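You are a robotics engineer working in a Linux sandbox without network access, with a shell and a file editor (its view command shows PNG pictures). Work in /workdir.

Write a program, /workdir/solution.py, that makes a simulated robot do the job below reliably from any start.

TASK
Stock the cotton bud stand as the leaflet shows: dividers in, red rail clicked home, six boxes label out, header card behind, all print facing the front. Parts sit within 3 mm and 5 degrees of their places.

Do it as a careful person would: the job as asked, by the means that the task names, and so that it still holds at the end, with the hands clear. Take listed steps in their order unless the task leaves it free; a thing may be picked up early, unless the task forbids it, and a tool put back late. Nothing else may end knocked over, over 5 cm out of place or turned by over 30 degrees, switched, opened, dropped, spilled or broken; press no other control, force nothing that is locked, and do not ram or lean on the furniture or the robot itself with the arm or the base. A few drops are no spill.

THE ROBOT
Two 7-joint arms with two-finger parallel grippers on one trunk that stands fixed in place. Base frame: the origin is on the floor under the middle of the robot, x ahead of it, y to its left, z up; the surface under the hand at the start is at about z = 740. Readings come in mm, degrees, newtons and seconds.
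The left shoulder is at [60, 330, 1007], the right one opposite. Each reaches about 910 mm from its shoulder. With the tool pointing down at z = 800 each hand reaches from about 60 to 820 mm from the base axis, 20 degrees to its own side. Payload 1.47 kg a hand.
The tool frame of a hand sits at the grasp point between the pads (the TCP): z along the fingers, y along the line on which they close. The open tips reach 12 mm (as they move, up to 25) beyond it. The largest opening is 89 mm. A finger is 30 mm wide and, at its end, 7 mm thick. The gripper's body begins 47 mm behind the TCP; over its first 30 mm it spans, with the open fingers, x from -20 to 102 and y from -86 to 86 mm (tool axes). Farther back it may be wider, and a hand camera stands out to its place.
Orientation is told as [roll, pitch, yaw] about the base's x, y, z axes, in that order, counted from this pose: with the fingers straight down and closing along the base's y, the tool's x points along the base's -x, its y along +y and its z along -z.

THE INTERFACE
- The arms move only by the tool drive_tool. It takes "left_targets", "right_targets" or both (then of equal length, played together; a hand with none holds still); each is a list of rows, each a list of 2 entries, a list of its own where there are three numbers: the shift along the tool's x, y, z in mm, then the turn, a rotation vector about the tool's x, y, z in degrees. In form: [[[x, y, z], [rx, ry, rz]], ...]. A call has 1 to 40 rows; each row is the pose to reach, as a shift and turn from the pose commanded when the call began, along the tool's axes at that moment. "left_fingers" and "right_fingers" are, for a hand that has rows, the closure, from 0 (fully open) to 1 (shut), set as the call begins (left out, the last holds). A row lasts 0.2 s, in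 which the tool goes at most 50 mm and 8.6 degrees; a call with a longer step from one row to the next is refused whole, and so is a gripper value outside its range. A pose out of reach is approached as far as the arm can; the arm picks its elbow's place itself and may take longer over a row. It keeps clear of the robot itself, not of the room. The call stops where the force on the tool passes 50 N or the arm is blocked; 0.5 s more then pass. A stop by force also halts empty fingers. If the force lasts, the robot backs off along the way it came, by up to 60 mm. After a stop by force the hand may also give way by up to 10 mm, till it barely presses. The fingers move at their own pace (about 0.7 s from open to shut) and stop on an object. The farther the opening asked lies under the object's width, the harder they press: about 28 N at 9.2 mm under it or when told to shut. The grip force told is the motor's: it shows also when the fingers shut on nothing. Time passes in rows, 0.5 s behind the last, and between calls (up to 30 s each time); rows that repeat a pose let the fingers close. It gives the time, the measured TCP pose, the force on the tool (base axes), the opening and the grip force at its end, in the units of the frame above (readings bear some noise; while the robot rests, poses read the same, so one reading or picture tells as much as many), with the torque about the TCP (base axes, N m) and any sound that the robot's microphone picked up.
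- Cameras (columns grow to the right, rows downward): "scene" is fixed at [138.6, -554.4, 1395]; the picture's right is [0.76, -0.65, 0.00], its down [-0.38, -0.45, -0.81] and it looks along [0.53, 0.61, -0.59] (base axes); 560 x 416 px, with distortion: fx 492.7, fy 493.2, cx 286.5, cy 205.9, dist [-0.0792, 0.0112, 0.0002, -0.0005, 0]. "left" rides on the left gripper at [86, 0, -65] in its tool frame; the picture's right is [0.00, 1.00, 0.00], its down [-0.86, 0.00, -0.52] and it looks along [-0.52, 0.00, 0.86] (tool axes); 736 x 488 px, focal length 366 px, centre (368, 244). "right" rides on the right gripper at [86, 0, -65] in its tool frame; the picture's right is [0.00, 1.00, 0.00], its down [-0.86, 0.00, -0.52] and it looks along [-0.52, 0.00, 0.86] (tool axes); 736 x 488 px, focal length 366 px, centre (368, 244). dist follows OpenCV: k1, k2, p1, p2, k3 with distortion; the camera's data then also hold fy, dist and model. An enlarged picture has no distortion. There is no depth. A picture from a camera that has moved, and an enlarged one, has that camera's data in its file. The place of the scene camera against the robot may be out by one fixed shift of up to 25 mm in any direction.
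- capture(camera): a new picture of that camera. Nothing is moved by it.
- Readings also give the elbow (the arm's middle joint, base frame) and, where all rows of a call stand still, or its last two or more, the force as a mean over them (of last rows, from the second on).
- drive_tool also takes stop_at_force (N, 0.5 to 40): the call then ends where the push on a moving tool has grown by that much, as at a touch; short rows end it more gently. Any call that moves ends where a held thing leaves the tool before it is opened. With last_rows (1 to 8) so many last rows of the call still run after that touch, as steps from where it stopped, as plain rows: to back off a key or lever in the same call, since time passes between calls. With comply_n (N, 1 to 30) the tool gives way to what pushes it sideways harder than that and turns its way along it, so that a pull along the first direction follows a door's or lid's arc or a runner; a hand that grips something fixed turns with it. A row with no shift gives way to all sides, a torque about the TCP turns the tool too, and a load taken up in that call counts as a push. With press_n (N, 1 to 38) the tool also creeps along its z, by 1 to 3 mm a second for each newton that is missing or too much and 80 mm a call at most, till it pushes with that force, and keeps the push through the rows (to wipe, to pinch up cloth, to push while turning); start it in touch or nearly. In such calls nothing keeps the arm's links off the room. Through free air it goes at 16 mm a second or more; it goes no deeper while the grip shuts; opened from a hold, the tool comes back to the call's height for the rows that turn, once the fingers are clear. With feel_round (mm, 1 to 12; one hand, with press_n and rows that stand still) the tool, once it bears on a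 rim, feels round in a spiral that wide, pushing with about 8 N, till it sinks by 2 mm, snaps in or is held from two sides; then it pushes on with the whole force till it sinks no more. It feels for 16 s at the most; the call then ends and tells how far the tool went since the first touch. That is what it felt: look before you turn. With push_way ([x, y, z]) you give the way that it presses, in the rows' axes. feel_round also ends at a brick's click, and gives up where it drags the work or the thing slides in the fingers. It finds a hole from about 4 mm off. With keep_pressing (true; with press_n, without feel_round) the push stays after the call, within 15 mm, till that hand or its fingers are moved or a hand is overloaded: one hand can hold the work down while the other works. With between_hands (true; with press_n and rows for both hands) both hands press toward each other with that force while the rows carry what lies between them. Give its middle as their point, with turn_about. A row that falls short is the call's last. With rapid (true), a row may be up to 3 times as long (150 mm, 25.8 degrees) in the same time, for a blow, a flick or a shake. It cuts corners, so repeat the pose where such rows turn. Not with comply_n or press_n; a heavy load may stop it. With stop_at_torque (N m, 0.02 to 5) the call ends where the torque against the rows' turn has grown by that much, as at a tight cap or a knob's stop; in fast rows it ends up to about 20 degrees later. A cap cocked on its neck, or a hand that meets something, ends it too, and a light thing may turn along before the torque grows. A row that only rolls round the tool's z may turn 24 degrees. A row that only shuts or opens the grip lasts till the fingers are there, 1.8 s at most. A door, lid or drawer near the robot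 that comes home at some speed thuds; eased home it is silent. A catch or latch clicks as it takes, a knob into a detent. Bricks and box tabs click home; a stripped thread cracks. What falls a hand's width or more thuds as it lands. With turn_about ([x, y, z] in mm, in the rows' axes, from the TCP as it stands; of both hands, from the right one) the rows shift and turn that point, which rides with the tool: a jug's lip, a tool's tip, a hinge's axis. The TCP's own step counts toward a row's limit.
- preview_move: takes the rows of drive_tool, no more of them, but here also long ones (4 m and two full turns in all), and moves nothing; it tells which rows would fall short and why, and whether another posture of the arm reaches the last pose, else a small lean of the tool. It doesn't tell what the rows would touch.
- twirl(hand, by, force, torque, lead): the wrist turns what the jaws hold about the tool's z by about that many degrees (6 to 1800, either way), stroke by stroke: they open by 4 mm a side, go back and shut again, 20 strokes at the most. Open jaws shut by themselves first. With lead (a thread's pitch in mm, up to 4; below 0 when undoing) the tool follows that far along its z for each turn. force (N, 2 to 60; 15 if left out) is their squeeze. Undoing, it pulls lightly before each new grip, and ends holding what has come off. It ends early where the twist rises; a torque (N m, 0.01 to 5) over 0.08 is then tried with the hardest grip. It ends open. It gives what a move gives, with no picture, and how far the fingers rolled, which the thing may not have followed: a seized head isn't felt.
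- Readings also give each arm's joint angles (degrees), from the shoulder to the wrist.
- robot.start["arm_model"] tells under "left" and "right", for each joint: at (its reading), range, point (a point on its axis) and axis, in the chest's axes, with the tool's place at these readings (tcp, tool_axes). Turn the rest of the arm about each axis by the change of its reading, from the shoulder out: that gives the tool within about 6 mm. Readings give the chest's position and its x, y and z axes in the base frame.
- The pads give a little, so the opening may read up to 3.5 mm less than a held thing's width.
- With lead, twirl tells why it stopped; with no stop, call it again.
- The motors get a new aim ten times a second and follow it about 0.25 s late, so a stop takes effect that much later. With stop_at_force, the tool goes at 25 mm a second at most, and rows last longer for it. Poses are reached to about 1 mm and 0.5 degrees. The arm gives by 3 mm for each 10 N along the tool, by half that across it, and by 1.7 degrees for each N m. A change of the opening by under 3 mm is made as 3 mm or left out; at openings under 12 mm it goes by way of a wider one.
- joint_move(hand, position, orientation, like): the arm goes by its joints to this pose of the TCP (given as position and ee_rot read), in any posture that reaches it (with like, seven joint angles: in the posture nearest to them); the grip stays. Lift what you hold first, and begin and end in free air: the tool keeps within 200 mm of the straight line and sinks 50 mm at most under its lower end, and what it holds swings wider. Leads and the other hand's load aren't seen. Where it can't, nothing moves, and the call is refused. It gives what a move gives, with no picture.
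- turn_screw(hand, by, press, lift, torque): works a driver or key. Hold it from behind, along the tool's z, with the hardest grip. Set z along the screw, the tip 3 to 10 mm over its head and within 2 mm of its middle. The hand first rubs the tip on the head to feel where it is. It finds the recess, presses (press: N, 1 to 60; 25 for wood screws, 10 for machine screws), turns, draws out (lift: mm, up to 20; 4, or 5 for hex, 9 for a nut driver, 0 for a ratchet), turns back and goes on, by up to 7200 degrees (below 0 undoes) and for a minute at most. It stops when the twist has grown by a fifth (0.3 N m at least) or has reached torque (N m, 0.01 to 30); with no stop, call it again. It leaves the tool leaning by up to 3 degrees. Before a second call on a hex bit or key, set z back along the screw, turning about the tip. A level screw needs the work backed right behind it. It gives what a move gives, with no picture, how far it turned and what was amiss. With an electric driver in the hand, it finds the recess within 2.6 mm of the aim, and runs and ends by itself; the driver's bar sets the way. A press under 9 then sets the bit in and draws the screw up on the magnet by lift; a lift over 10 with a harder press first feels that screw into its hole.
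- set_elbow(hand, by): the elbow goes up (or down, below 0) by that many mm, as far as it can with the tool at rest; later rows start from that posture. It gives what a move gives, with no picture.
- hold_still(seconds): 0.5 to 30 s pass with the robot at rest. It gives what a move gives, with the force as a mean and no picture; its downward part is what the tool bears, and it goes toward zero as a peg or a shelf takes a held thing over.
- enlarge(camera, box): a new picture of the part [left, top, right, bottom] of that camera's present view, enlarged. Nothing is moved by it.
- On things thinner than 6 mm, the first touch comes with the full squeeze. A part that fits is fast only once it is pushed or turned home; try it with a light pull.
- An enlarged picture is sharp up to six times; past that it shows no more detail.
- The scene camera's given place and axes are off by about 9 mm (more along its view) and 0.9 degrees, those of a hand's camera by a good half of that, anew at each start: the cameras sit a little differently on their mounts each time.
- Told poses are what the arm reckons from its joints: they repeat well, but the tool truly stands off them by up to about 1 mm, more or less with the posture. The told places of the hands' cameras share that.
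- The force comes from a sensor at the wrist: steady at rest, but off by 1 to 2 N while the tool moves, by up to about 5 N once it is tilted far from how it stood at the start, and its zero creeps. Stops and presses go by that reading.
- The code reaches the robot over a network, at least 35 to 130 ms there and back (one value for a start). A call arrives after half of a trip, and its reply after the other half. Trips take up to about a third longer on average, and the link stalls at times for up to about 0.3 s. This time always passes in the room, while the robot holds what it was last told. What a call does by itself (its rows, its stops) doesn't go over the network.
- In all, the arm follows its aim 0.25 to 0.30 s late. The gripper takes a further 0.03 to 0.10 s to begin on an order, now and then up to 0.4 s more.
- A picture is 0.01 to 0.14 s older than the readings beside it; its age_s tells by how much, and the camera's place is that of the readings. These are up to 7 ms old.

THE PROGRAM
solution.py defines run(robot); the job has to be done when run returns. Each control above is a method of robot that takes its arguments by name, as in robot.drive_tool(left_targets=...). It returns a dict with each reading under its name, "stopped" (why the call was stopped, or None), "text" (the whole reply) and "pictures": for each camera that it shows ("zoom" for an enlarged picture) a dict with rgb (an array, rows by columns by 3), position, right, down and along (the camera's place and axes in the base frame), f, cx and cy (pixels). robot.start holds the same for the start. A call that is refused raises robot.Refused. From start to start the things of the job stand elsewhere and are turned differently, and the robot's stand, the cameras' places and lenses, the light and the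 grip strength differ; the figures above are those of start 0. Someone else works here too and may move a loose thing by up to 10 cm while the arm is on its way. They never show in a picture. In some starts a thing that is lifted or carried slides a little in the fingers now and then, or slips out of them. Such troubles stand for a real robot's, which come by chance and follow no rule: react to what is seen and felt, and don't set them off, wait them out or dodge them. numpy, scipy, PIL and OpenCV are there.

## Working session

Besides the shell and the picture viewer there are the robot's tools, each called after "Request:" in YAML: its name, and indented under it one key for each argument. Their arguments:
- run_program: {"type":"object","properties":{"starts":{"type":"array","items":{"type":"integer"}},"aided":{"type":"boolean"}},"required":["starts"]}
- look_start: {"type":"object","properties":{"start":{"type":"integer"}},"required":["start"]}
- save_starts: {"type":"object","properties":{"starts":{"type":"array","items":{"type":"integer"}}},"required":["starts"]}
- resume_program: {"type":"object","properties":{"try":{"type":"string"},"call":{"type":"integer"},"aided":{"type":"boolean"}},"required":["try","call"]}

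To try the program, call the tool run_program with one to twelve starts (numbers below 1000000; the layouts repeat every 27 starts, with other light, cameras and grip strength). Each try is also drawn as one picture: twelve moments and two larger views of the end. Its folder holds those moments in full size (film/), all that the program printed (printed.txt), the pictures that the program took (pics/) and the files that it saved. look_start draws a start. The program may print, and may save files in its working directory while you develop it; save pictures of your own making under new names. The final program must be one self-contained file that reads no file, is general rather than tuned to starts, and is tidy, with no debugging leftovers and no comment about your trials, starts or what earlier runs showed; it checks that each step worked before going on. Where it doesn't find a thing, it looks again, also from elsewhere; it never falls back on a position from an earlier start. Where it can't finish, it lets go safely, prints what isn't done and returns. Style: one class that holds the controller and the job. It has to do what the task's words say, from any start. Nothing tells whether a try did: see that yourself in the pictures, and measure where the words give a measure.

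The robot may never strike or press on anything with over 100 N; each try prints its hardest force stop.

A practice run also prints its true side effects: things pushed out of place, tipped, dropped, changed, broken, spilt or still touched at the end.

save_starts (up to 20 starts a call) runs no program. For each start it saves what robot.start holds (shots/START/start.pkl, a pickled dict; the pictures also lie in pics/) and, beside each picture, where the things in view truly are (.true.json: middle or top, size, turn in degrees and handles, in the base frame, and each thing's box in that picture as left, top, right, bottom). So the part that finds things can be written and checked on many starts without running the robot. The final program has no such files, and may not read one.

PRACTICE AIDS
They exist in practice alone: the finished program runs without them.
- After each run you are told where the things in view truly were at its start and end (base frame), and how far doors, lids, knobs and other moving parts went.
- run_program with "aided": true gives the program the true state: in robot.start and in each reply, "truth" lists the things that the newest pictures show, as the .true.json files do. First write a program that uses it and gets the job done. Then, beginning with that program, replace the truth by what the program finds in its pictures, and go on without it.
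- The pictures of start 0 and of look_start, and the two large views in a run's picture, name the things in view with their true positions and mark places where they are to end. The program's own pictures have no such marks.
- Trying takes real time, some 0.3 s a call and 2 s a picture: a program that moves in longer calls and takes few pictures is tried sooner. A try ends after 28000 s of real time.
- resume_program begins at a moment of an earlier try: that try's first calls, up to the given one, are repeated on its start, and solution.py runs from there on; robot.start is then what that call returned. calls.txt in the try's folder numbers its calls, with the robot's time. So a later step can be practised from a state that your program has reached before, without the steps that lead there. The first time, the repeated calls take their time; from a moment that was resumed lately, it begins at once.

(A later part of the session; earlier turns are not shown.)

```bash
cd /workdir; cat src/e_planning.py src/f_job.py
```

```text
    # ---- Planning a grasp for both ends of a trip ----

    @staticmethod
    def places():
        """The places in the stand, in the leaflet's order, each with the ways that lead into it.

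        A way lists the part's poses in the stand's frame, from above the place to where it is let
        go; at its mouth, the part's lead is about to enter. Long plates enter with a corner first.
        """
        def slot(kind, place, ways, lead=0 * X):
            return Record(kind=kind, place=place, ways=ways, lead=lead, part=None)

        def way(place, steps, mouth, lead=0 * X):
            poses = [shift(x, y, z - place[2, 3]) @ place @ turn(Y, -tilt, lead) for x, y, z, tilt in steps]
            return [Record(poses=poses, mouth=mouth, lean=0)]

        slots = []
        for x in (LANE / 2, -LANE / 2):
            place = shift(x, -1.6, DIVIDER_SEAT) @ turn(Z, 90)
            steps = [(0, y, z, 0) for y, z in ((-3.5, HIGH_FLOOR + 28), (-3.5, HIGH_FLOOR + 3), (-3.5, LOW_FLOOR - 3),
                                               (0, LOW_FLOOR - 3), (0, DIVIDER_SEAT))]
            slots.append(slot('divider', place, way(place, steps, 1), 30 * X))
        place, lead = shift(0, GROOVE_Y, RAIL_SEAT), -169 * X
        steps = ((4.5, -6, LOW_FLOOR + 26, 3.6), (4.5, -6, LOW_FLOOR + 3, 3.6), (4.5, 0, LOW_FLOOR + 3, 3.6),
                 (4.5, 0, LOW_FLOOR - 4, 3.6), (-3, 0, LOW_FLOOR - 4, 3.6), (-2.8, 0, LOW_FLOOR - 6, 0),
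                 (-2.6, 0, RAIL_SEAT + 1, 0))
        slots.append(slot('rail', place, way(place, steps, 2, lead), lead))
        for front, back, floor, wall, over in ((1.15, 48.6, HIGH_FLOOR, RIB, DIVIDER_SEAT + 108),
                                               (GROOVE_Y + 3, -20.05, LOW_FLOOR, RAIL_SEAT + 32 - LOW_FLOOR, 98)):
            for x in (0, -LANE - 0.1, LANE + 0.1):
                ways = []
                for lean in (0, 3, 6, 8, 10, 13, 16, 20, 24):
                    slope = np.tan(np.radians(lean))
                    drop = max(0, wall - 2.8 / (slope + 1e-9))
                    foot = max((front + back - 43 + (wall - drop) * slope) / 2 - 0.3 * (lean > 0), front)
                    pose = shift(x, foot, floor + drop) @ turn(X, lean) @ shift(y=21.5)
                    poses = [shift(z=z - floor - drop) @ pose for z in (over + 20, over, floor + drop)]
                    ways.append(Record(poses=poses, mouth=1, lean=lean + drop / 2))
                slots.append(slot('box', shift(x, (front + back) / 2, floor), ways))
        place, lead = shift(0, CARD_Y, CARD_SEAT), -100 * X
        steps = ((2.5, 0, HIGH_FLOOR + 26, 2), (2.5, 0, HIGH_FLOOR + 3, 2), (2.5, 0, HIGH_FLOOR - 4, 2),
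                 (-1.5, 0, HIGH_FLOOR - 4, 2), (-1.5, 0, HIGH_FLOOR - 5, 0), (0, 0, CARD_SEAT, 0))
        return slots + [slot('card', place, way(place, steps, 1, lead), lead)]

    @staticmethod
    def approaches(thing):
        """How the fingers may meet a part: a far box may be tipped toward the robot as they shut."""
        found = []
        for lean in (0, 5, -5, 10, -10, 15, -15, 20, -20, 25, -25) if thing.kind == 'box' else (0,):
            pose = upright(thing.pose) @ shift(y=32 * np.sin(np.radians(lean))) @ turn(X, lean, -21.5 * np.sign(lean) * Y)
            found.append(Record(poses=[pose, shift(z=LIFT[thing.kind]) @ pose], lean=abs(lean)))
        return found

    def effort(self, hand, way, tools):
        """What a way costs with each of these grasps; infinite where the arm is too short."""
        stretch = np.max([self.stretch(hand, pose @ tools) for pose in way.poses], axis=0)
        return np.where(stretch < WRIST_REACH, way.lean / 7 + np.maximum(stretch - 620, 0) / 25, np.inf)

    def plan_take(self, hand, thing, grasp, around, budget=np.inf, room=3.0):
        """The cheapest free way to close the fingers on a part with this grasp, or None."""
        own = joined([(SHAPES[thing.kind], thing.pose)])
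        spares = (20, 14, 10) if thing.kind != 'box' else (22, 32, 45, 14, 10)
        for way in self.approaches(thing):
            cost = float(self.effort(hand, way, grasp.tool))
            tool, lifted = (pose @ grasp.tool for pose in way.poses)
            if cost >= budget or clearance(gripper(int(SHAPES[thing.kind].thickness) + 10), [tool], around) < room:
                continue
            for spare in spares:
                opening = int(SHAPES[thing.kind].thickness) + spare
                mover = gripper(opening)
                before = tool @ shift(z=-grasp.depth - 22)
                entry = between(before, tool, 10, 5)[::-1]
                if (clearance(mover, entry[:1], own) >= 4 and clearance(mover, entry[:1], around) >= room
                        and clearance(mover, entry + [before, lifted], around) >= room):
                    return Record(tools=[before, tool, lifted], opening=opening, cost=cost + (spare < 20) * 0.4)
        return None

    def plan_put(self, hand, kind, grasp, ways, around, budget=np.inf, room=3.0):
        """The cheapest free way to bring a part so held to its place, or None."""
        width = int(SHAPES[kind].thickness)
        for way in ways:
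            cost = float(self.effort(hand, way, grasp.tool))
            tools = [pose @ grasp.tool for pose in way.poses]
            if cost >= budget or clearance(gripper(width), tools[::-1], around) < room + 0.5:
                continue
            away = tools[-1] @ shift(z=-grasp.depth - 14)
            wanted = 14 + int(150 * abs(way.poses[-1][2, 1])) * (kind == 'box')
            for spare in (wanted, 22, 14, 10, 7) if kind == 'box' else (14, 10):
                opening = min(width + min(spare, wanted), 88)
                if clearance(gripper(opening), between(away, tools[-1], 12, 5), around) >= room - 0.5:
                    return Record(way=way, tools=tools + [away], opening=opening, cost=cost + (spare < 10) * 0.3)
        return None

    def plan(self, hand, name, ways, budget=np.inf):
        """The cheapest grasp with which a hand can take a part and bring it along one of the ways."""
        thing, best = self.things[name], None
        options, around = grasps(thing.kind), self.obstacles(hand, name, arm=False)
        tools = np.array([grasp.tool for grasp in options])
        taking, putting = (np.min([self.effort(hand, way, tools) for way in each], axis=0)
                           for each in (self.approaches(thing), ways))
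        least = np.array([grasp.cost for grasp in options]) + taking + putting
        failures = 0
        for i in np.argsort(least):
            if least[i] >= budget or failures > 40:
                break
            grasp = options[i]
            put = self.plan_put(hand, thing.kind, grasp, ways, around, budget - grasp.cost - taking[i])
            take = put and self.plan_take(hand, thing, grasp, around, budget - grasp.cost - put.cost)
            if take:
                take.posture, put.posture = (self.posture_for(hand, each.tools, around) for each in (take, put))
                if take.posture is None or put.posture is None:
                    failures += 1
                    continue
                spin = abs(take.posture[6]) + abs(put.posture[6]) + abs(take.posture[6] - put.posture[6])
                cost = grasp.cost + take.cost + put.cost + spin / 30
                if cost < budget:
                    best = Record(hand=hand, name=name, grasp=grasp, take=take, put=put, cost=cost)
                    budget = cost - 0.1
        return best

    def in_place(self, ways, pose):
        return [Record(**dict(vars(way), poses=[pose @ step for step in way.poses])) for way in ways]

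    # ---- Taking and putting ----

    def group(self, thing):
        """A part with its rest and with what else stands in that."""
        return [thing] + [other for other in self.things.values() if other is not thing and thing.rest
                          and not other.placed and thing.rest in (other.name, other.rest)]

    def grab(self, plan):
        """Goes to a part, makes sure of where it is, and closes the fingers on it."""
        hand, thing = plan.hand, self.things[plan.name]
        self.watch(OTHER[hand])
        self.fingers(hand, plan.take.opening)
        self.travel(hand, plan.take.tools[0], plan.take.posture)
        self.settle()
        copies = self.refine(self.group(thing), [self.picture(hand)])
        self.note('close look', *copies)
        if copies[0].score < 0.6:
            raise RuntimeError(f'the {thing.name} is not where it was')
        for copy in copies:
            if copy.score > 0.6:
                self.things[copy.name].pose = copy.pose
        take = self.plan_take(hand, thing, plan.grasp, self.obstacles(hand, thing.name), room=1.5)
        if take is None:
            raise RuntimeError(f'the way to the {thing.name} is not free')
        self.move(hand, take.tools[0], pace=8, opening=take.opening)
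        self.move(hand, take.tools[1], pace=4, touch=4)
        thickness = SHAPES[thing.kind].thickness
        self.fingers(hand, thickness - 4 if thing.kind == 'box' else 0)
        if not -4 < self.state[hand + '_grip_width'] - thickness < 2 or self.opening(hand) < 2:
            self.fingers(hand, take.opening)
            self.move(hand, take.tools[0], pace=8)
            raise RuntimeError(f'the fingers did not close on the {thing.name}')
        self.held = Record(hand=hand, name=thing.name, grip=inv(plan.grasp.tool), depth=plan.grasp.depth)
        return take

    def let_go(self, opening):
        hand, depth = self.held.hand, self.held.depth
        self.held = None
        self.fingers(hand, opening)
        self.move(hand, self.aimed[hand] @ shift(z=-depth - 14), pace=5)

    def slide_card(self):
        """Uncovers the divider beside the card: the card goes along its slot and up onto the slot's end."""
        card = self.things['card']

        def poses():
            rest = self.things['card rest'].pose
            slot = rest @ shift(y=carry(inv(rest), card.pose[:3, 3])[1]) @ turn(Z, 180 * (rest[0, 0] < 0))
            start = inv(slot) @ upright(card.pose)
            own = turn(Z, 180 * (start[0, 0] < 0))
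            tilted = turn(Y, -np.degrees(np.arctan2(24, 93))) @ shift(100) @ own
            return [slot @ step for step in (shift(z=8) @ start, shift(start[0, 3] - 96, 0, 14) @ tilted,
                                             shift(10, 0, 14) @ tilted, shift(10, 0, 6.8) @ tilted)]

        plan = self.plan('left', 'card', [Record(poses=poses(), lean=0)])
        if plan is None:
            raise RuntimeError('the card is out of reach')
        self.note('plan card', plan.cost, plan.grasp.depth, to_step(plan.grasp.tool))
        self.grab(plan)
        for pose, pace in zip(poses(), (3, 3, 6, 2)):
            self.move('left', pose @ plan.grasp.tool, pace)
        self.let_go(18)
        self.settle()
        card.slack[[2, 4]] = 2
        for copy in self.refine(self.group(card), [self.picture('left')], 4, 2):
            self.note('slid', copy)
            self.things[copy.name].pose = copy.pose

    def sight_stand(self, hand, focus=()):
        """Finds the stand as this hand reckons; gives its view, and the other hand's made to agree."""
        self.settle()
        stand = self.thing('stand', 'stand', self.things['stand'].pose)
        views = [self.picture(hand), self.picture(OTHER[hand], np.vstack([carry(stand.pose, SHAPES['stand'].corners), *focus]))]
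        for span in (0, 14, 110):
            if span:
                stand.pose = self.things['stand'].pose
                group = [stand] + [thing for thing in self.things.values() if thing.placed]
                stand.pose = self.refine(group, views, span, span / 4)[0].pose
                self.move_stand(stand.pose)
            stand.slack = np.full(6, 1e-3)
            side, = self.fit([stand], views[1:], (7, 5, 3, 2), [(1.5, 0.2)])
            stand.slack = np.array([0.6, 0.6, 0.3, 0.1, 0.1, 0.2])
            agreed = self.fit([stand], [views[0], side], (5, 3, 2, 2), [(1e-3, 1e-3), (1, 0.15)])
            self.note('stand', span, stand, to_step(inv(views[1].camera) @ agreed[1].camera))
            if stand.score > 0.65:
                self.move_stand(stand.pose)
                return agreed
        raise RuntimeError('the stand is not where it was')

    def measure(self):
        """Finds anew where the stand is and how the held part sits in the fingers."""
        hand, part = self.held.hand, self.things[self.held.name]
        views = self.sight_stand(hand, [carry(part.pose, SHAPES[part.kind].corners)])
        held, stand = Record(**vars(part)), Record(**vars(self.things['stand']))
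        held.pivot, held.slack = inv(self.held.grip)[:3, 3], np.array([5, 0.3, 5, 0.2, 4, 0.2])
        stand.slack = np.array([0.3, 0.3, 0.2, 0.1, 0.1, 0.1])
        plane = held.pose @ shift(*held.pivot) @ turn(X, 90)
        around = self.solids(name for name in self.things if name != part.name)
        held.pose = self.scan([held], views, plane, grid(18, 1), np.arange(-12, 12.1), 1, around)[0][1] @ held.pose
        self.fit([stand, held], views, (5, 3, 2, 2), [(1e-3, 1e-3), (1, 0.15)])
        self.note('measured', stand, held, to_step(inv(part.pose) @ held.pose))
        if held.score < 0.5:
            raise RuntimeError(f'the {part.name} is not to be seen in the hand')
        self.move_stand(stand.pose)
        part.pose, self.held.grip = held.pose, inv(self.tool(hand)) @ held.pose

    def way_in(self, slot):
        """The tool's poses and its posture for bringing the part, as it is held now, into a slot."""
        hand, name = self.held.hand, self.held.name
        grasp = Record(tool=inv(self.held.grip), depth=self.held.depth)
        around = self.obstacles(hand, name, arm=False)
        put = self.plan_put(hand, slot.kind, grasp, self.in_place(slot.ways, self.things['stand'].pose), around, room=1)
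        if put:
            put.posture = self.posture_for(hand, put.tools, around)
        if not put or put.posture is None:
            raise RuntimeError(f'the {name} cannot be brought to its place as it is held')
        return put

    def feel(self, hand, tools):
        """Follows poses till something stops the way down; a stop to the side moves the way over."""
        bias = self.aimed[hand] @ inv(tools[0])
        for before, tool in zip(tools, tools[1:]):
            sideways = abs((tool - before)[2, 3]) < 0.5
            if not self.drive(hand, bias @ tool, pace=0.6 if sideways else 1.5, touch=4):
                if not sideways:
                    return
                bias = shift(*(self.aimed[hand] - bias @ tool)[:2, 3]) @ bias

    def insert(self, slot):
        """Brings the held part over its place and feels it in, a little aside if it does not go."""
        hand, part = self.held.hand, self.things[self.held.name]
        put = self.way_in(slot)
        self.travel(hand, put.tools[0], put.posture)
        self.measure()
        put = self.way_in(slot)
        for tool in put.tools[:put.way.mouth + 1]:
            self.move(hand, tool, pace=4, touch=5)
        for attempt, aside in enumerate((0, 0, 1, -1, 2, -2, 3, -3, 4, -4)):
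            if attempt or slot.kind != 'box':
                self.measure()
                put = self.way_in(slot)
            offset = shift(*put.way.poses[-1][:3, 1] * aside * 0.3)
            mouth, *inside = [offset @ tool for tool in put.tools[put.way.mouth:-1]]
            self.move(hand, mouth, pace=4)
            if slot.kind != 'box':
                self.trim(hand, mouth, carry(self.held.grip, slot.lead))
            self.feel(hand, [mouth] + inside + [shift(z=-3) @ inside[-1]])
            left = self.tool(hand)[2, 3] - inside[-1][2, 3]
            self.note('stopped', left, to_step(inv(self.things['stand'].pose @ slot.place) @ part.pose))
            if left < 2.5:
                break
            self.move(hand, shift(z=mouth[2, 3] - self.tool(hand)[2, 3]) @ self.aimed[hand], pace=4)
        else:
            raise RuntimeError(f'the {part.name} does not go in')
        if slot.kind == 'rail':
            self.click_home(hand)
        self.let_go(put.opening)
        self.check(hand, part, slot)

    def click_home(self, hand):
        """Presses the held rail down ever harder, till a light pull no longer lifts it."""
        for force in (18, 28, 40):
            self.drive(hand, shift(z=-25) @ self.aimed[hand], pace=1, touch=force)
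            if not self.drive(hand, shift(z=4) @ self.aimed[hand], pace=0.5, touch=3):
                return
        raise RuntimeError('the rail does not click home')

    def check(self, hand, part, slot):
        """Looks whether a part that was let go sits in its place."""
        part.pose = self.things['stand'].pose @ slot.place
        part.pivot, part.slack = np.zeros(3), np.array([2, 2, 2, 2, 2, 2.0])
        views = self.sight_stand(hand, [carry(part.pose, SHAPES[part.kind].corners)])
        place = self.things['stand'].pose @ slot.place
        seen, = self.refine([part], views, 4, 2)
        part.pose = seen.pose
        mm, degrees = gap(place @ shift(*SHAPES[part.kind].corners.mean(0)), seen.pose @ shift(*SHAPES[part.kind].corners.mean(0)))
        self.note('check', seen, to_step(inv(place) @ seen.pose), mm, degrees)
        if seen.score < 0.5 or mm > 3.3 or degrees > 4:
            raise RuntimeError(f'the {part.name} does not sit in its place')
        part.placed, slot.part = True, part.name

    def card_stretch(self, stand):
        """How far the left arm has to reach, at best, to put the card into a stand that stands so."""
        tools = np.array([grasp.tool for grasp in grasps('card') if grasp.depth > 25 and grasp.tool[2, 3] > 165])
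        poses = self.in_place(self.slots[-1].ways, stand)[0].poses
        return np.max([self.stretch('left', pose @ tools) for pose in poses], axis=0).min()

    def draw_stand(self):
        """Pulls the left end of a stand nearer, behind its rail, till the card's slot is within reach."""
        for _ in range(4):
            stand = self.things['stand'].pose
            if self.card_stretch(stand) < WRIST_REACH - 5:
                return
            around = joined([(SHAPES[thing.kind], thing.pose) for thing in self.things.values()
                             if not thing.placed and thing.name != 'stand'])
            poses = [stand]
            while (self.card_stretch(poses[-1]) > WRIST_REACH - 12 and len(poses) < 22
                   and clearance(SHAPES['stand'], poses[-1:], around) > 6):
                poses.append(poses[-1] @ turn(Z, 0.5, 208 * X))
            self.watch('right')
            self.fingers('left', 0)
            around = self.obstacles('left')
            hooks = [shift(-135, GROOVE_Y + 19, LOW_FLOOR + 29) @ turn(Z, spin) @ frame(*TOOL_DOWN, 0 * X) for spin in (180, 0)]
            for hook in hooks:
                above = shift(z=30) @ stand @ hook
                posture = self.posture_for('left', [above, stand @ hook, poses[-1] @ hook], around)
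                if posture is not None:
                    break
            else:
                raise RuntimeError('the stand is out of reach')
            self.travel('left', above, posture)
            self.sight_stand('left')
            self.move('left', stand @ hook, pace=4, touch=4)
            self.play('left', [pose @ shift(y=-3) @ hook for pose in poses], touch=25)
            self.note('pulled', len(poses), self.force('left'))
            self.move('left', shift(*3 * stand[:3, 1]) @ self.aimed['left'], pace=3)
            self.move('left', shift(z=40) @ self.aimed['left'], pace=8)
            self.move_stand(poses[-1])
            self.sight_stand('left')

    def choose(self, slot):
        """The cheapest plan to fill a slot; no hand reaches over to the other one's side."""
        stand, best = self.things['stand'].pose, None
        ways = self.in_place(slot.ways, stand)
        for thing, hand in product(self.things.values(), HANDS):
            if thing.kind == slot.kind and not thing.placed and SIDE[hand] * (thing.pose - stand)[1, 3] > -130:
                best = self.plan(hand, thing.name, ways, best.cost if best else 12) or best
        return best

    def fill(self, slot):
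        if slot.kind == 'box' and not any(thing.placed for thing in self.things.values() if thing.kind == 'box'):
            self.draw_stand()
        plan = self.choose(slot)
        if plan is None and slot.kind == 'divider':
            self.slide_card()
            plan = self.choose(slot)
        if plan is None:
            raise RuntimeError(f'no {slot.kind} can be reached')
        self.note('plan', plan.name, plan.hand, plan.cost, plan.grasp.depth, to_step(plan.grasp.tool), plan.put.way.lean)
        take = self.grab(plan)
        self.move(plan.hand, take.tools[2], pace=5)
        self.things[plan.name].rest = None
        self.insert(slot)

    def note(self, *things):
        pass
```

```bash
cd /workdir; cat build.py dev/rec.py dev/try1.py res.sh lg.sh dev/off.py dev/world.py; ls runs | tail -20
```

```text
import sys,glob
src=''.join(open(f).read() for f in sorted(glob.glob('src/[a-z]_*.py')))
open('core.py','w').write(src)
open('solution.py','w').write(src+''.join('\n\n'+open(f).read() for f in sys.argv[1:]))
import pickle, time, traceback
np.set_printoptions(precision=2, suppress=True, linewidth=200)
class Rec:
    """records every call and reply for offline replay"""
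    def __init__(s, robot):
        s.robot = robot; s.Refused = robot.Refused; s.start = robot.start; s.n = 0; s.truth = robot.start.get('truth')
        s.f = open('calls.pkl', 'wb'); pickle.dump(robot.start, s.f); s.log = open('log.txt', 'w')
    def __getattr__(s, name):
        def call(**kw):
            s.n += 1
            try:
                r = getattr(s.robot, name)(**kw)
            except s.Refused as e:
                pickle.dump((name, kw, str(e)), s.f); s.f.flush(); s.say('REFUSED', name, e); raise
            pickle.dump((name, kw, r), s.f); s.f.flush()
            if r.get('truth'): s.truth = r['truth']
            h = kw.get('hand') or kw.get('camera') or ('left' if 'left_targets' in kw else 'right' if 'right_targets' in kw else None)
            if name in ('capture', 'enlarge') or not h: s.say(' ', name, h or '')
            else:
                extra = [l for l in r['text'].split('\n') if 'heard' in l.lower() or 'click' in l.lower() or 'thud' in l.lower() or 'short' in l.lower()]
                s.say(' ', name, h, 't', r['time_s'], r[h + '_position'], r[h + '_ee_rot'], 'q', [round(a) for a in r[h + '_joint angles']], 'F', r[h + '_wrist_force'], 'w', r[h + '_grip_width'], r[h + '_grip_force'], (r['stopped'] or '')[:70], extra or '')
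            return r
        return call
    def say(s, *a):
        print(s.n, *a, file=s.log, flush=True)
def desc(t):
    if isinstance(t, Record) and hasattr(t, 'pose'):
        p = t.pose; e = Rotation.from_matrix(p[:3, :3]).as_euler('xyz', degrees=True)
        return f'[{t.name} {p[:3,3].round(1)} {e.round(1)} s={t.score:.2f} n={t.count}]'
    return round(t, 2) if isinstance(t, float) else t
def snap(s, r, **more):
    pickle.dump(dict({k: v for k, v in vars(s).items() if k not in ('robot', 'note', 'state')}, start0=r.start, **more), open(f'snap{r.n}.pkl', 'wb'))
RESUME = None
def run(robot):
    r = Rec(robot); first = i = 0
    if RESUME:
        d = pickle.load(open(RESUME, 'rb')); r.start = d.pop('start0'); first = d.pop('i'); r.n = int(RESUME.split('snap')[1][:-4])
        s = Stocker(r); d.pop('slots', 0); vars(s).update(d); s.state = robot.start
        s.settle(); s.aimed = {h: s.tool(h) for h in HANDS}
    else: s = Stocker(r)
    s.note = lambda *a: r.say('#', *map(desc, a))
    try:
        if not RESUME:
            s.take_stock()
            for t in s.things.values(): s.note(t)
        for i, slot in list(enumerate(s.slots))[first:]:
            snap(s, r, i=i)
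            s.fill(slot)
        print('DONE')
    except Exception as e:
        print('slot', i, repr(e)[:150]); s.note(traceback.format_exc()); snap(s, r, i=i)
        for t in s.things.values():
            if t.lost:
                p = t.pose[:3, 3] * (1, 1, 0) + 780 * Z; s.note('lost at', t)
                for h, eye in (('left', (-120, 140, 300)), ('right', (-120, -140, 300))):
                    try: s.fingers(h, 88); s.look(h, p, p + eye); s.aim(h, p, p + (-230, 330 * SIDE[h], 310), 180)
                    except Exception as e: s.note(repr(e))
    print('cpu', round(time.process_time()), 'calls', r.n)
#!/bin/bash
# res.sh run call [tail]: build with resume from snapshot
sed "s#^RESUME = None#RESUME = '/workdir/runs/$1/snap$2.pkl'#" ${3:-dev/try1.py} > /tmp/tail.py; python build.py dev/rec.py /tmp/tail.py
#!/bin/bash
# lg.sh run from to : compact log
grep -v -E 'hold_still|capture|enlarge' runs/$1/log.txt | awk -v a=${2:-0} -v b=${3:-99999} '$1>=a && $1<=b' | sed -E 's/ q \[[^]]*\]//; s/drive_tool/dr/; s/joint_move/jm/; s/  +/ /g; s/\[ /[/g; s/the force on the tool changed.*/TOUCH/' | cut -c1-${W:-230}
import sys,time,pickle;sys.path.insert(0,'.')
from core import *
np.set_printoptions(precision=2,suppress=True,linewidth=200)
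def calls(d):
    f=open(d+'/calls.pkl','rb');out=[]
    while True:
        try: out.append(pickle.load(f))
        except EOFError: return out
def alltruth(C):
    T={}
    for c in [C[0]]+[c[2] for c in C[1:]]:
        for t in (c.get('truth') if isinstance(c,dict) else None) or []: T[t['name'],tuple(t['centre'])]=t
    return list(T.values())
def load(d):
    C=calls(d);s=Stocker(Record(start=C[0],Refused=ValueError));V,s.white,_=pickle.load(open(d+'/views.pkl','rb'))
    V=[Record(**dict(v,image=(v['image']/s.white[v['hand']]).astype('f4'))) for v in V]
    return s,V,alltruth(C)
def desc(t):
    p=t.pose;e=Rotation.from_matrix(p[:3,:3]).as_euler('xyz',degrees=True)
    return f'{t.name} {p[:3,3].round(1)} {e.round(1)} s={t.score:.2f} n={t.count}'
def draw(s,view,things,scale=1):
    im=np.clip(view.image*s.white[view.hand],0,255).astype('u1')[:,:,::-1].copy();im=cv2.resize(im,None,fx=scale,fy=scale,interpolation=cv2.INTER_CUBIC)
    sol=np.vstack([SHAPES[t.kind].solids@inv(t.pose) for t in things]+[view.hands])
    for t in things:
        seen=s.sight(t,view,sol);k=s.framed(view,seen.pixels)
        if not k.any(): continue
        seen=Record(**{a:b[k] for a,b in vars(seen).items()});o,w=s.match(view,seen,2)
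        for p,g in zip(seen.pixels,(np.abs(o)<1)&(w>.02)): cv2.circle(im,tuple(((p+.5)*scale-.5).round().astype(int).tolist()),1 if scale>1 else 0,(0,255,0) if g else (0,0,255),-1)
    return im
def restore(d,snapfile,base=None):
    """a Stocker as in a snapshot, and the calls by their number"""
    C=calls('runs/'+d);D=pickle.load(open('runs/'+snapfile,'rb'));s=Stocker(Record(start=D.pop('start0'),Refused=ValueError));vars(s).update(D)
    first=int(open(f'runs/{d}/log.txt').readline().split()[0])
    L=[l for l in open(f'runs/{d}/log.txt') if l[0].isdigit() and l.split()[1]!='#']
    return s,{int(l.split()[0]):c for l,c in zip(L,C[1:])}
def view_at(s,K,n):
    name,kw,r=K[n];m=n
    while K[m][0] in('capture','enlarge'): m-=1
    s.state=K[m][2];start=s.robot.start
    s.robot=Record(start=start,capture=lambda **k:r,enlarge=lambda **k:r,Refused=ValueError)
    return s.picture(kw['camera'],None if name=='capture' else np.eye(3))
from dev.off import *
from lay import truth
def world(n):
    s=Stocker(Record(start=pickle.load(open(f'shots/{n}/start.pkl','rb')),Refused=ValueError))
    T=truth(n);P=lambda t:shift(*t['centre'][:2],TABLE)@turn(Z,t['yaw'])
    if n==14: T.append(dict(name='lane divider',centre=[703,557],yaw=26))
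    def add(name,kind,pose): s.things[name]=s.thing(name,kind,pose)
    k=0
    for t in T:
        if t['name']=='cotton bud stand': add('stand','stand',P(t));add('leaflet','leaflet',shift(t['centre'][0]+225,t['centre'][1]+40,TABLE)@turn(Z,-90))
        if t['name']=='new bud box': k+=1;add(f'box {k}','box',P(t))
        if t['name']=='price rail': add('rail','rail',P(t)@shift(z=5));add('rail rest','rail rest',P(t))
        if t['name']=='header card': add('card','card',P(t)@shift(z=6));add('card rest','card rest',P(t)@shift(y=-20.5))
        if t['name']=='lane divider':
            if t['centre'][1]>0: add('divider 1','divider',P(t)@shift(z=6))
            else: add('divider 2','divider',P(t)@shift(z=6));add('divider rest','divider rest',P(t))
    l=s.things['card rest'].pose[1,3]+140;r=s.things['divider rest'].pose[1,3]-70
    s.fences=[block((280,1200),(l,1200),(TABLE,TABLE+140)),block((280,1200),(-1200,r),(TABLE,TABLE+110))]
    return s
def tilt(p): 
    g=p.grasp.tool;return f"{p.hand[0]}{p.name.split()[-1][:2]} c{p.cost:.1f} t{np.degrees(np.arctan2(g[0,2],-g[2,2])):.0f} d{p.grasp.depth} l{np.degrees(np.arcsin(p.put.way.poses[-1][2,1])):.0f}"
010_start8
011_start1
011_start14
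011_start8
012_start0
013_start0
014_start0
015_start0
016_start0
017_start0
018_start0
019_start0
020_start0
021_start0
022_start0
023_start0
024_start0
025_start0
026_start0
027_start0
```

```bash
cd /workdir; ls runs/027_start0 runs/027_start0/run | head -40; ./res.sh 027_start0/run 338; grep -n "^RESUME" solution.py; ./lg.sh 027_start0/run 330 400 | tail -20
```

```text
runs/027_start0:
calls.pkl
calls.txt
film
film.png
log.txt
pics
printed.txt
snap310.pkl
snap338.pkl
snap353.pkl
solution.py
1432:RESUME = '/workdir/runs/027_start0/run/snap338.pkl'ls: cannot access 'runs/027_start0/run': No such file or directory
grep: runs/027_start0/run/log.txt: No such file or directory
```

```bash
cd /workdir; ./res.sh 027_start0 338; grep -n "^RESUME" solution.py; ./lg.sh 027_start0 330 400 | tail -20; tail -5 runs/027_start0/calls.txt
```

```text
1432:RESUME = '/workdir/runs/027_start0/snap338.pkl'
334 dr right t 644.7 [585.1, -54.1, 809.3] [0.1, -40.6, 87.4] F [0.2, -0.7, 0.4] w 53.0 0.0 
335 dr right t 647.1 [583.8, -80.3, 839.7] [0.0, -40.6, 87.4] F [0.5, -0.7, 0.6] w 53.0 0.1 
338 # stand 0 [stand [636.3 109.7 739.7] [-0. 0. -92.7] s=0.88 n=294] [-0.72 0.42 1.26 0.05 -0.01 0.16]
338 # check [box 3 [587.4 -4. 757.7] [0.2 0.1 -92.4] s=0.91 n=201] [0.8 0.18 0.1 0.21 0.01 0.28] 0.82 0.35
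338 # plan card left 2.23 42 [-3.6 0. 172.83 178.46 0. 23.49] 0
339 dr right t 651.0 [556.1, -93.2, 869.3] [0.0, -40.6, 87.3] F [0.1, -0.3, 0.3] w 53.0 0.0 
340 jm right t 653.4 [475.3, -130.2, 1075.1] [10.8, -24.8, 43.0] F [0.5, -0.3, 0.1] w 53.0 0.1 
341 dr right t 655.0 [475.5, -130.3, 1075.1] [10.8, -24.8, 43.0] F [0.7, -0.1, 0.0] w 88.7 0.0 
342 dr left t 656.7 [483.9, 366.1, 1081.5] [-20.0, -22.8, -32.1] F [0.0, -0.1, 0.5] w 23.5 0.1 
343 jm left t 659.3 [587.8, 446.5, 1046.8] [26.2, -8.8, -118.3] F [-0.1, -0.2, 0.5] w 23.5 0.1 
344 jm left t 661.9 [670.7, 534.2, 1006.7] [0.2, 30.4, 162.7] F [0.0, -0.3, 0.7] w 23.5 0.0 
345 dr left t 663.0 [669.7, 533.7, 992.1] [0.3, 30.4, 162.8] F [0.0, -0.1, 0.9] w 23.5 0.1 
347 # close look [card [746.7 509.6 771.9] [-0.6 -15.4 -17.2] s=0.94 n=114] [card rest [636.5 523. 740.1] [0. 0. -17.2] s=0.91 n=53]
348 dr left t 665.5 [668.6, 533.8, 992.6] [0.3, 30.4, 162.8] F [0.0, -0.1, 0.5] w 23.5 0.1 
349 dr left t 669.3 [699.9, 523.7, 937.9] [0.3, 30.4, 162.8] F [0.1, -0.1, 0.6] w 23.5 0.1 
350 dr left t 671.0 [699.4, 524.2, 937.8] [-0.3, 30.4, 162.4] F [0.5, 0.6, 0.5] w 4.1 25.5 
351 dr left t 673.1 [699.8, 524.3, 970.5] [0.0, 30.4, 162.7] F [0.0, -0.1, 0.1] w 4.1 26.0 
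352 dr left t 674.6 [699.8, 524.4, 985.6] [0.0, 30.4, 162.7] F [0.0, -0.1, 0.1] w 4.1 26.2 
353 dr left t 679.3 [399.6, 330.4, 1160.3] [0.1, 0.2, -179.9] F [0.2, 0.0, 0.0] w 4.1 25.3 
353 # Traceback (most recent call last):
349 669.3 s drive_tool
350 671.0 s drive_tool
351 673.1 s drive_tool
352 674.6 s drive_tool
353 679.3 s drive_tool
```

Request:
resume_program:
  try: "027_start0"
  call: 338
  aided: true

```text
start 0: the program ran to its end; ended at 713 s after 42 calls; force stops 0; side effects: none; picture: runs/028_start0/film.png
truly, at the start (base frame, mm): cotton bud stand middle [636.0, 111.0, 780.0], turned -93.0 degrees; lane divider middle [631.0, 505.0, 798.0], turned -17.0 degrees; lane divider middle [619.0, -329.0, 798.0], turned -3.0 degrees; header card middle [643.0, 544.0, 841.0], turned -17.0 degrees; new bud box middle [482.0, 357.0, 778.0], turned -167.0 degrees; new bud box middle [593.0, 369.0, 778.0], turned 103.0 degrees; new bud box middle [668.0, 378.0, 778.0], turned -84.0 degrees; new bud box middle [518.0, -187.0, 778.0], turned -27.0 degrees; new bud box middle [630.0, -175.0, 778.0], turned 98.0 degrees; new bud box middle [814.0, -159.0, 778.0], turned -120.0 degrees; price rail middle [463.0, 114.0, 761.0], turned -82.0 degrees; rail rest middle [463.0, 114.0, 747.0], turned -82.0 degrees
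truly, at the end (base frame, mm): cotton bud stand middle [636.0, 111.0, 780.0], turned -93.0 degrees; lane divider middle [637.0, 168.0, 798.0], turned -3.0 degrees; lane divider middle [632.0, 53.0, 798.0], turned -3.0 degrees; header card middle [707.0, 106.0, 871.0], turned -93.0 degrees; new bud box middle [494.0, 258.0, 771.0], turned -163.0 degrees; new bud box middle [593.0, 113.0, 796.0], turned -92.0 degrees; new bud box middle [661.0, 109.0, 844.0], turned -93.0 degrees; new bud box middle [656.0, -5.0, 844.0], turned -92.0 degrees; new bud box middle [597.0, 227.0, 796.0], turned -93.0 degrees; new bud box middle [587.0, -2.0, 796.0], turned -93.0 degrees; price rail middle [566.0, 114.0, 762.0], turned -93.0 degrees; leaflet middle [872.0, 201.0, 873.0], turned -86.0 degrees; rail rest middle [463.0, 114.0, 747.0], turned -82.0 degrees; divider rest middle [619.0, -328.0, 755.0], turned -3.0 degrees; almond tester middle [520.0, -435.0, 792.0], turned -10.0 degrees; wild fig tester middle [605.0, -425.0, 792.0], turned -78.0 degrees
DONE
cpu 3 calls 380
```

```bash
cd /workdir; ./lg.sh 028_start0 350 400 | tail -32
```

```text
350 dr left t 670.0 [698.1, 524.3, 937.0] [-0.1, 30.8, 162.7] F [0.0, -0.2, 0.7] w 23.5 0.2 
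351 dr left t 671.7 [698.4, 524.8, 937.2] [-0.4, 30.8, 162.5] F [0.3, 0.4, 0.7] w 4.1 25.3 
352 dr left t 673.8 [697.6, 524.9, 969.3] [-0.1, 30.8, 162.7] F [0.1, -0.3, 0.1] w 4.1 25.4 
353 dr left t 675.4 [697.8, 524.9, 985.7] [-0.1, 30.8, 162.7] F [-0.1, -0.3, -0.1] w 4.1 25.5 
354 dr left t 679.1 [627.9, 327.5, 1120.0] [0.1, 17.2, 87.4] F [0.0, -0.1, -0.1] w 4.1 25.5 
355 dr left t 681.3 [684.6, 264.1, 1088.2] [0.0, 17.0, 87.4] F [-0.2, 0.1, 0.4] w 4.1 25.3 
356 dr left t 683.2 [713.6, 232.7, 1040.1] [0.0, 17.1, 87.4] F [0.1, -0.2, 0.3] w 4.1 25.8 
357 dr left t 686.1 [708.1, 113.3, 1008.0] [0.0, 17.1, 87.4] F [-0.1, -0.1, 0.3] w 4.1 25.4 
360 # stand 0 [stand [635.9 109.5 739.6] [-0. 0.1 -92.7] s=0.88 n=364] [-0.2 -0.09 -0.08 0.05 -0.06 -0. ]
360 # measured [stand [635.8 109.5 739.6] [0. 0. -92.6] s=0.86 n=371] [card [707.4 104.7 835.1] [-0.1 -1. -92.8] s=0.78 n=105] [-1.31 0.03 0.09 -0.01 1.11 -0.2 ]
361 dr left t 689.0 [707.3, 115.5, 1007.6] [-0.1, 18.1, 87.8] F [0.3, -0.1, 0.2] w 4.1 25.6 
362 dr left t 690.9 [707.3, 115.1, 984.6] [0.0, 18.0, 87.8] F [-0.1, -0.1, 0.4] w 4.1 26.0 
365 # stand 0 [stand [635.9 109.2 739.5] [-0. 0. -92.6] s=0.80 n=370] [-0.58 -0.05 -0.37 0.08 -0.03 -0.06]
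365 # measured [stand [635.8 109.2 739.5] [-0. 0. -92.6] s=0.80 n=371] [card [707.1 103.7 812.4] [0. -1.8 -92.4] s=0.71 n=93] [-0.04 0.13 0.05 0.02 0.1 -0.04]
366 dr left t 693.6 [707.4, 115.0, 984.7] [0.0, 18.0, 87.8] F [0.1, -0.2, 0.4] w 4.1 25.4 
367 dr left t 694.5 [707.4, 115.0, 984.7] [0.0, 18.0, 87.8] F [-0.1, -0.2, 0.3] w 4.1 25.4 
368 dr left t 695.4 [707.4, 115.0, 984.7] [0.0, 18.0, 87.8] F [0.0, -0.2, 0.3] w 4.1 25.4 
369 dr left t 696.3 [707.9, 114.3, 984.5] [0.0, 18.0, 87.8] F [0.1, -0.3, 0.1] w 4.1 25.8 
370 dr left t 697.1 [707.2, 115.2, 984.4] [0.0, 18.0, 87.8] F [-0.1, -0.2, 0.2] w 4.1 25.8 
371 dr left t 698.8 [707.6, 115.0, 977.2] [-0.1, 18.0, 87.8] F [0.2, -0.3, 0.2] w 4.1 25.8 
372 dr left t 700.9 [707.6, 118.4, 976.9] [-0.2, 18.1, 87.7] F [0.5, -0.2, -0.2] w 4.1 25.9 
373 dr left t 702.6 [707.6, 112.8, 973.0] [0.0, 16.2, 87.5] F [0.6, 0.0, 0.3] w 4.1 25.8 
374 dr left t 705.5 [707.4, 111.0, 958.1] [0.0, 16.3, 87.5] F [0.5, 0.0, 0.1] w 4.1 25.7 
375 dr left t 706.5 [707.3, 111.0, 955.0] [0.0, 16.3, 87.6] F [0.3, 0.0, 0.2] w 4.1 25.8 
375 # stopped -3.12 [1.1 0.19 -3.1 0.02 -0.11 -0.06]
376 dr left t 708.0 [707.3, 111.0, 955.0] [0.0, 16.3, 87.6] F [0.1, -0.1, 0.4] w 18.0 0.0 
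377 dr left t 711.1 [708.1, 126.9, 1008.9] [0.0, 16.3, 87.6] F [-0.1, 0.0, 0.1] w 18.0 0.0 
380 # stand 0 [stand [636.1 109.8 739.6] [0. 0.1 -92.5] s=0.87 n=378] [-0.89 0.13 -0.12 0.05 0.04 -0.14]
380 # check [card [707.3 105.8 787.4] [0.5 -0.3 -92.5] s=0.69 n=175] [0.81 -0.03 1.82 0.51 -0.36 0.04] 2.03 0.62
```

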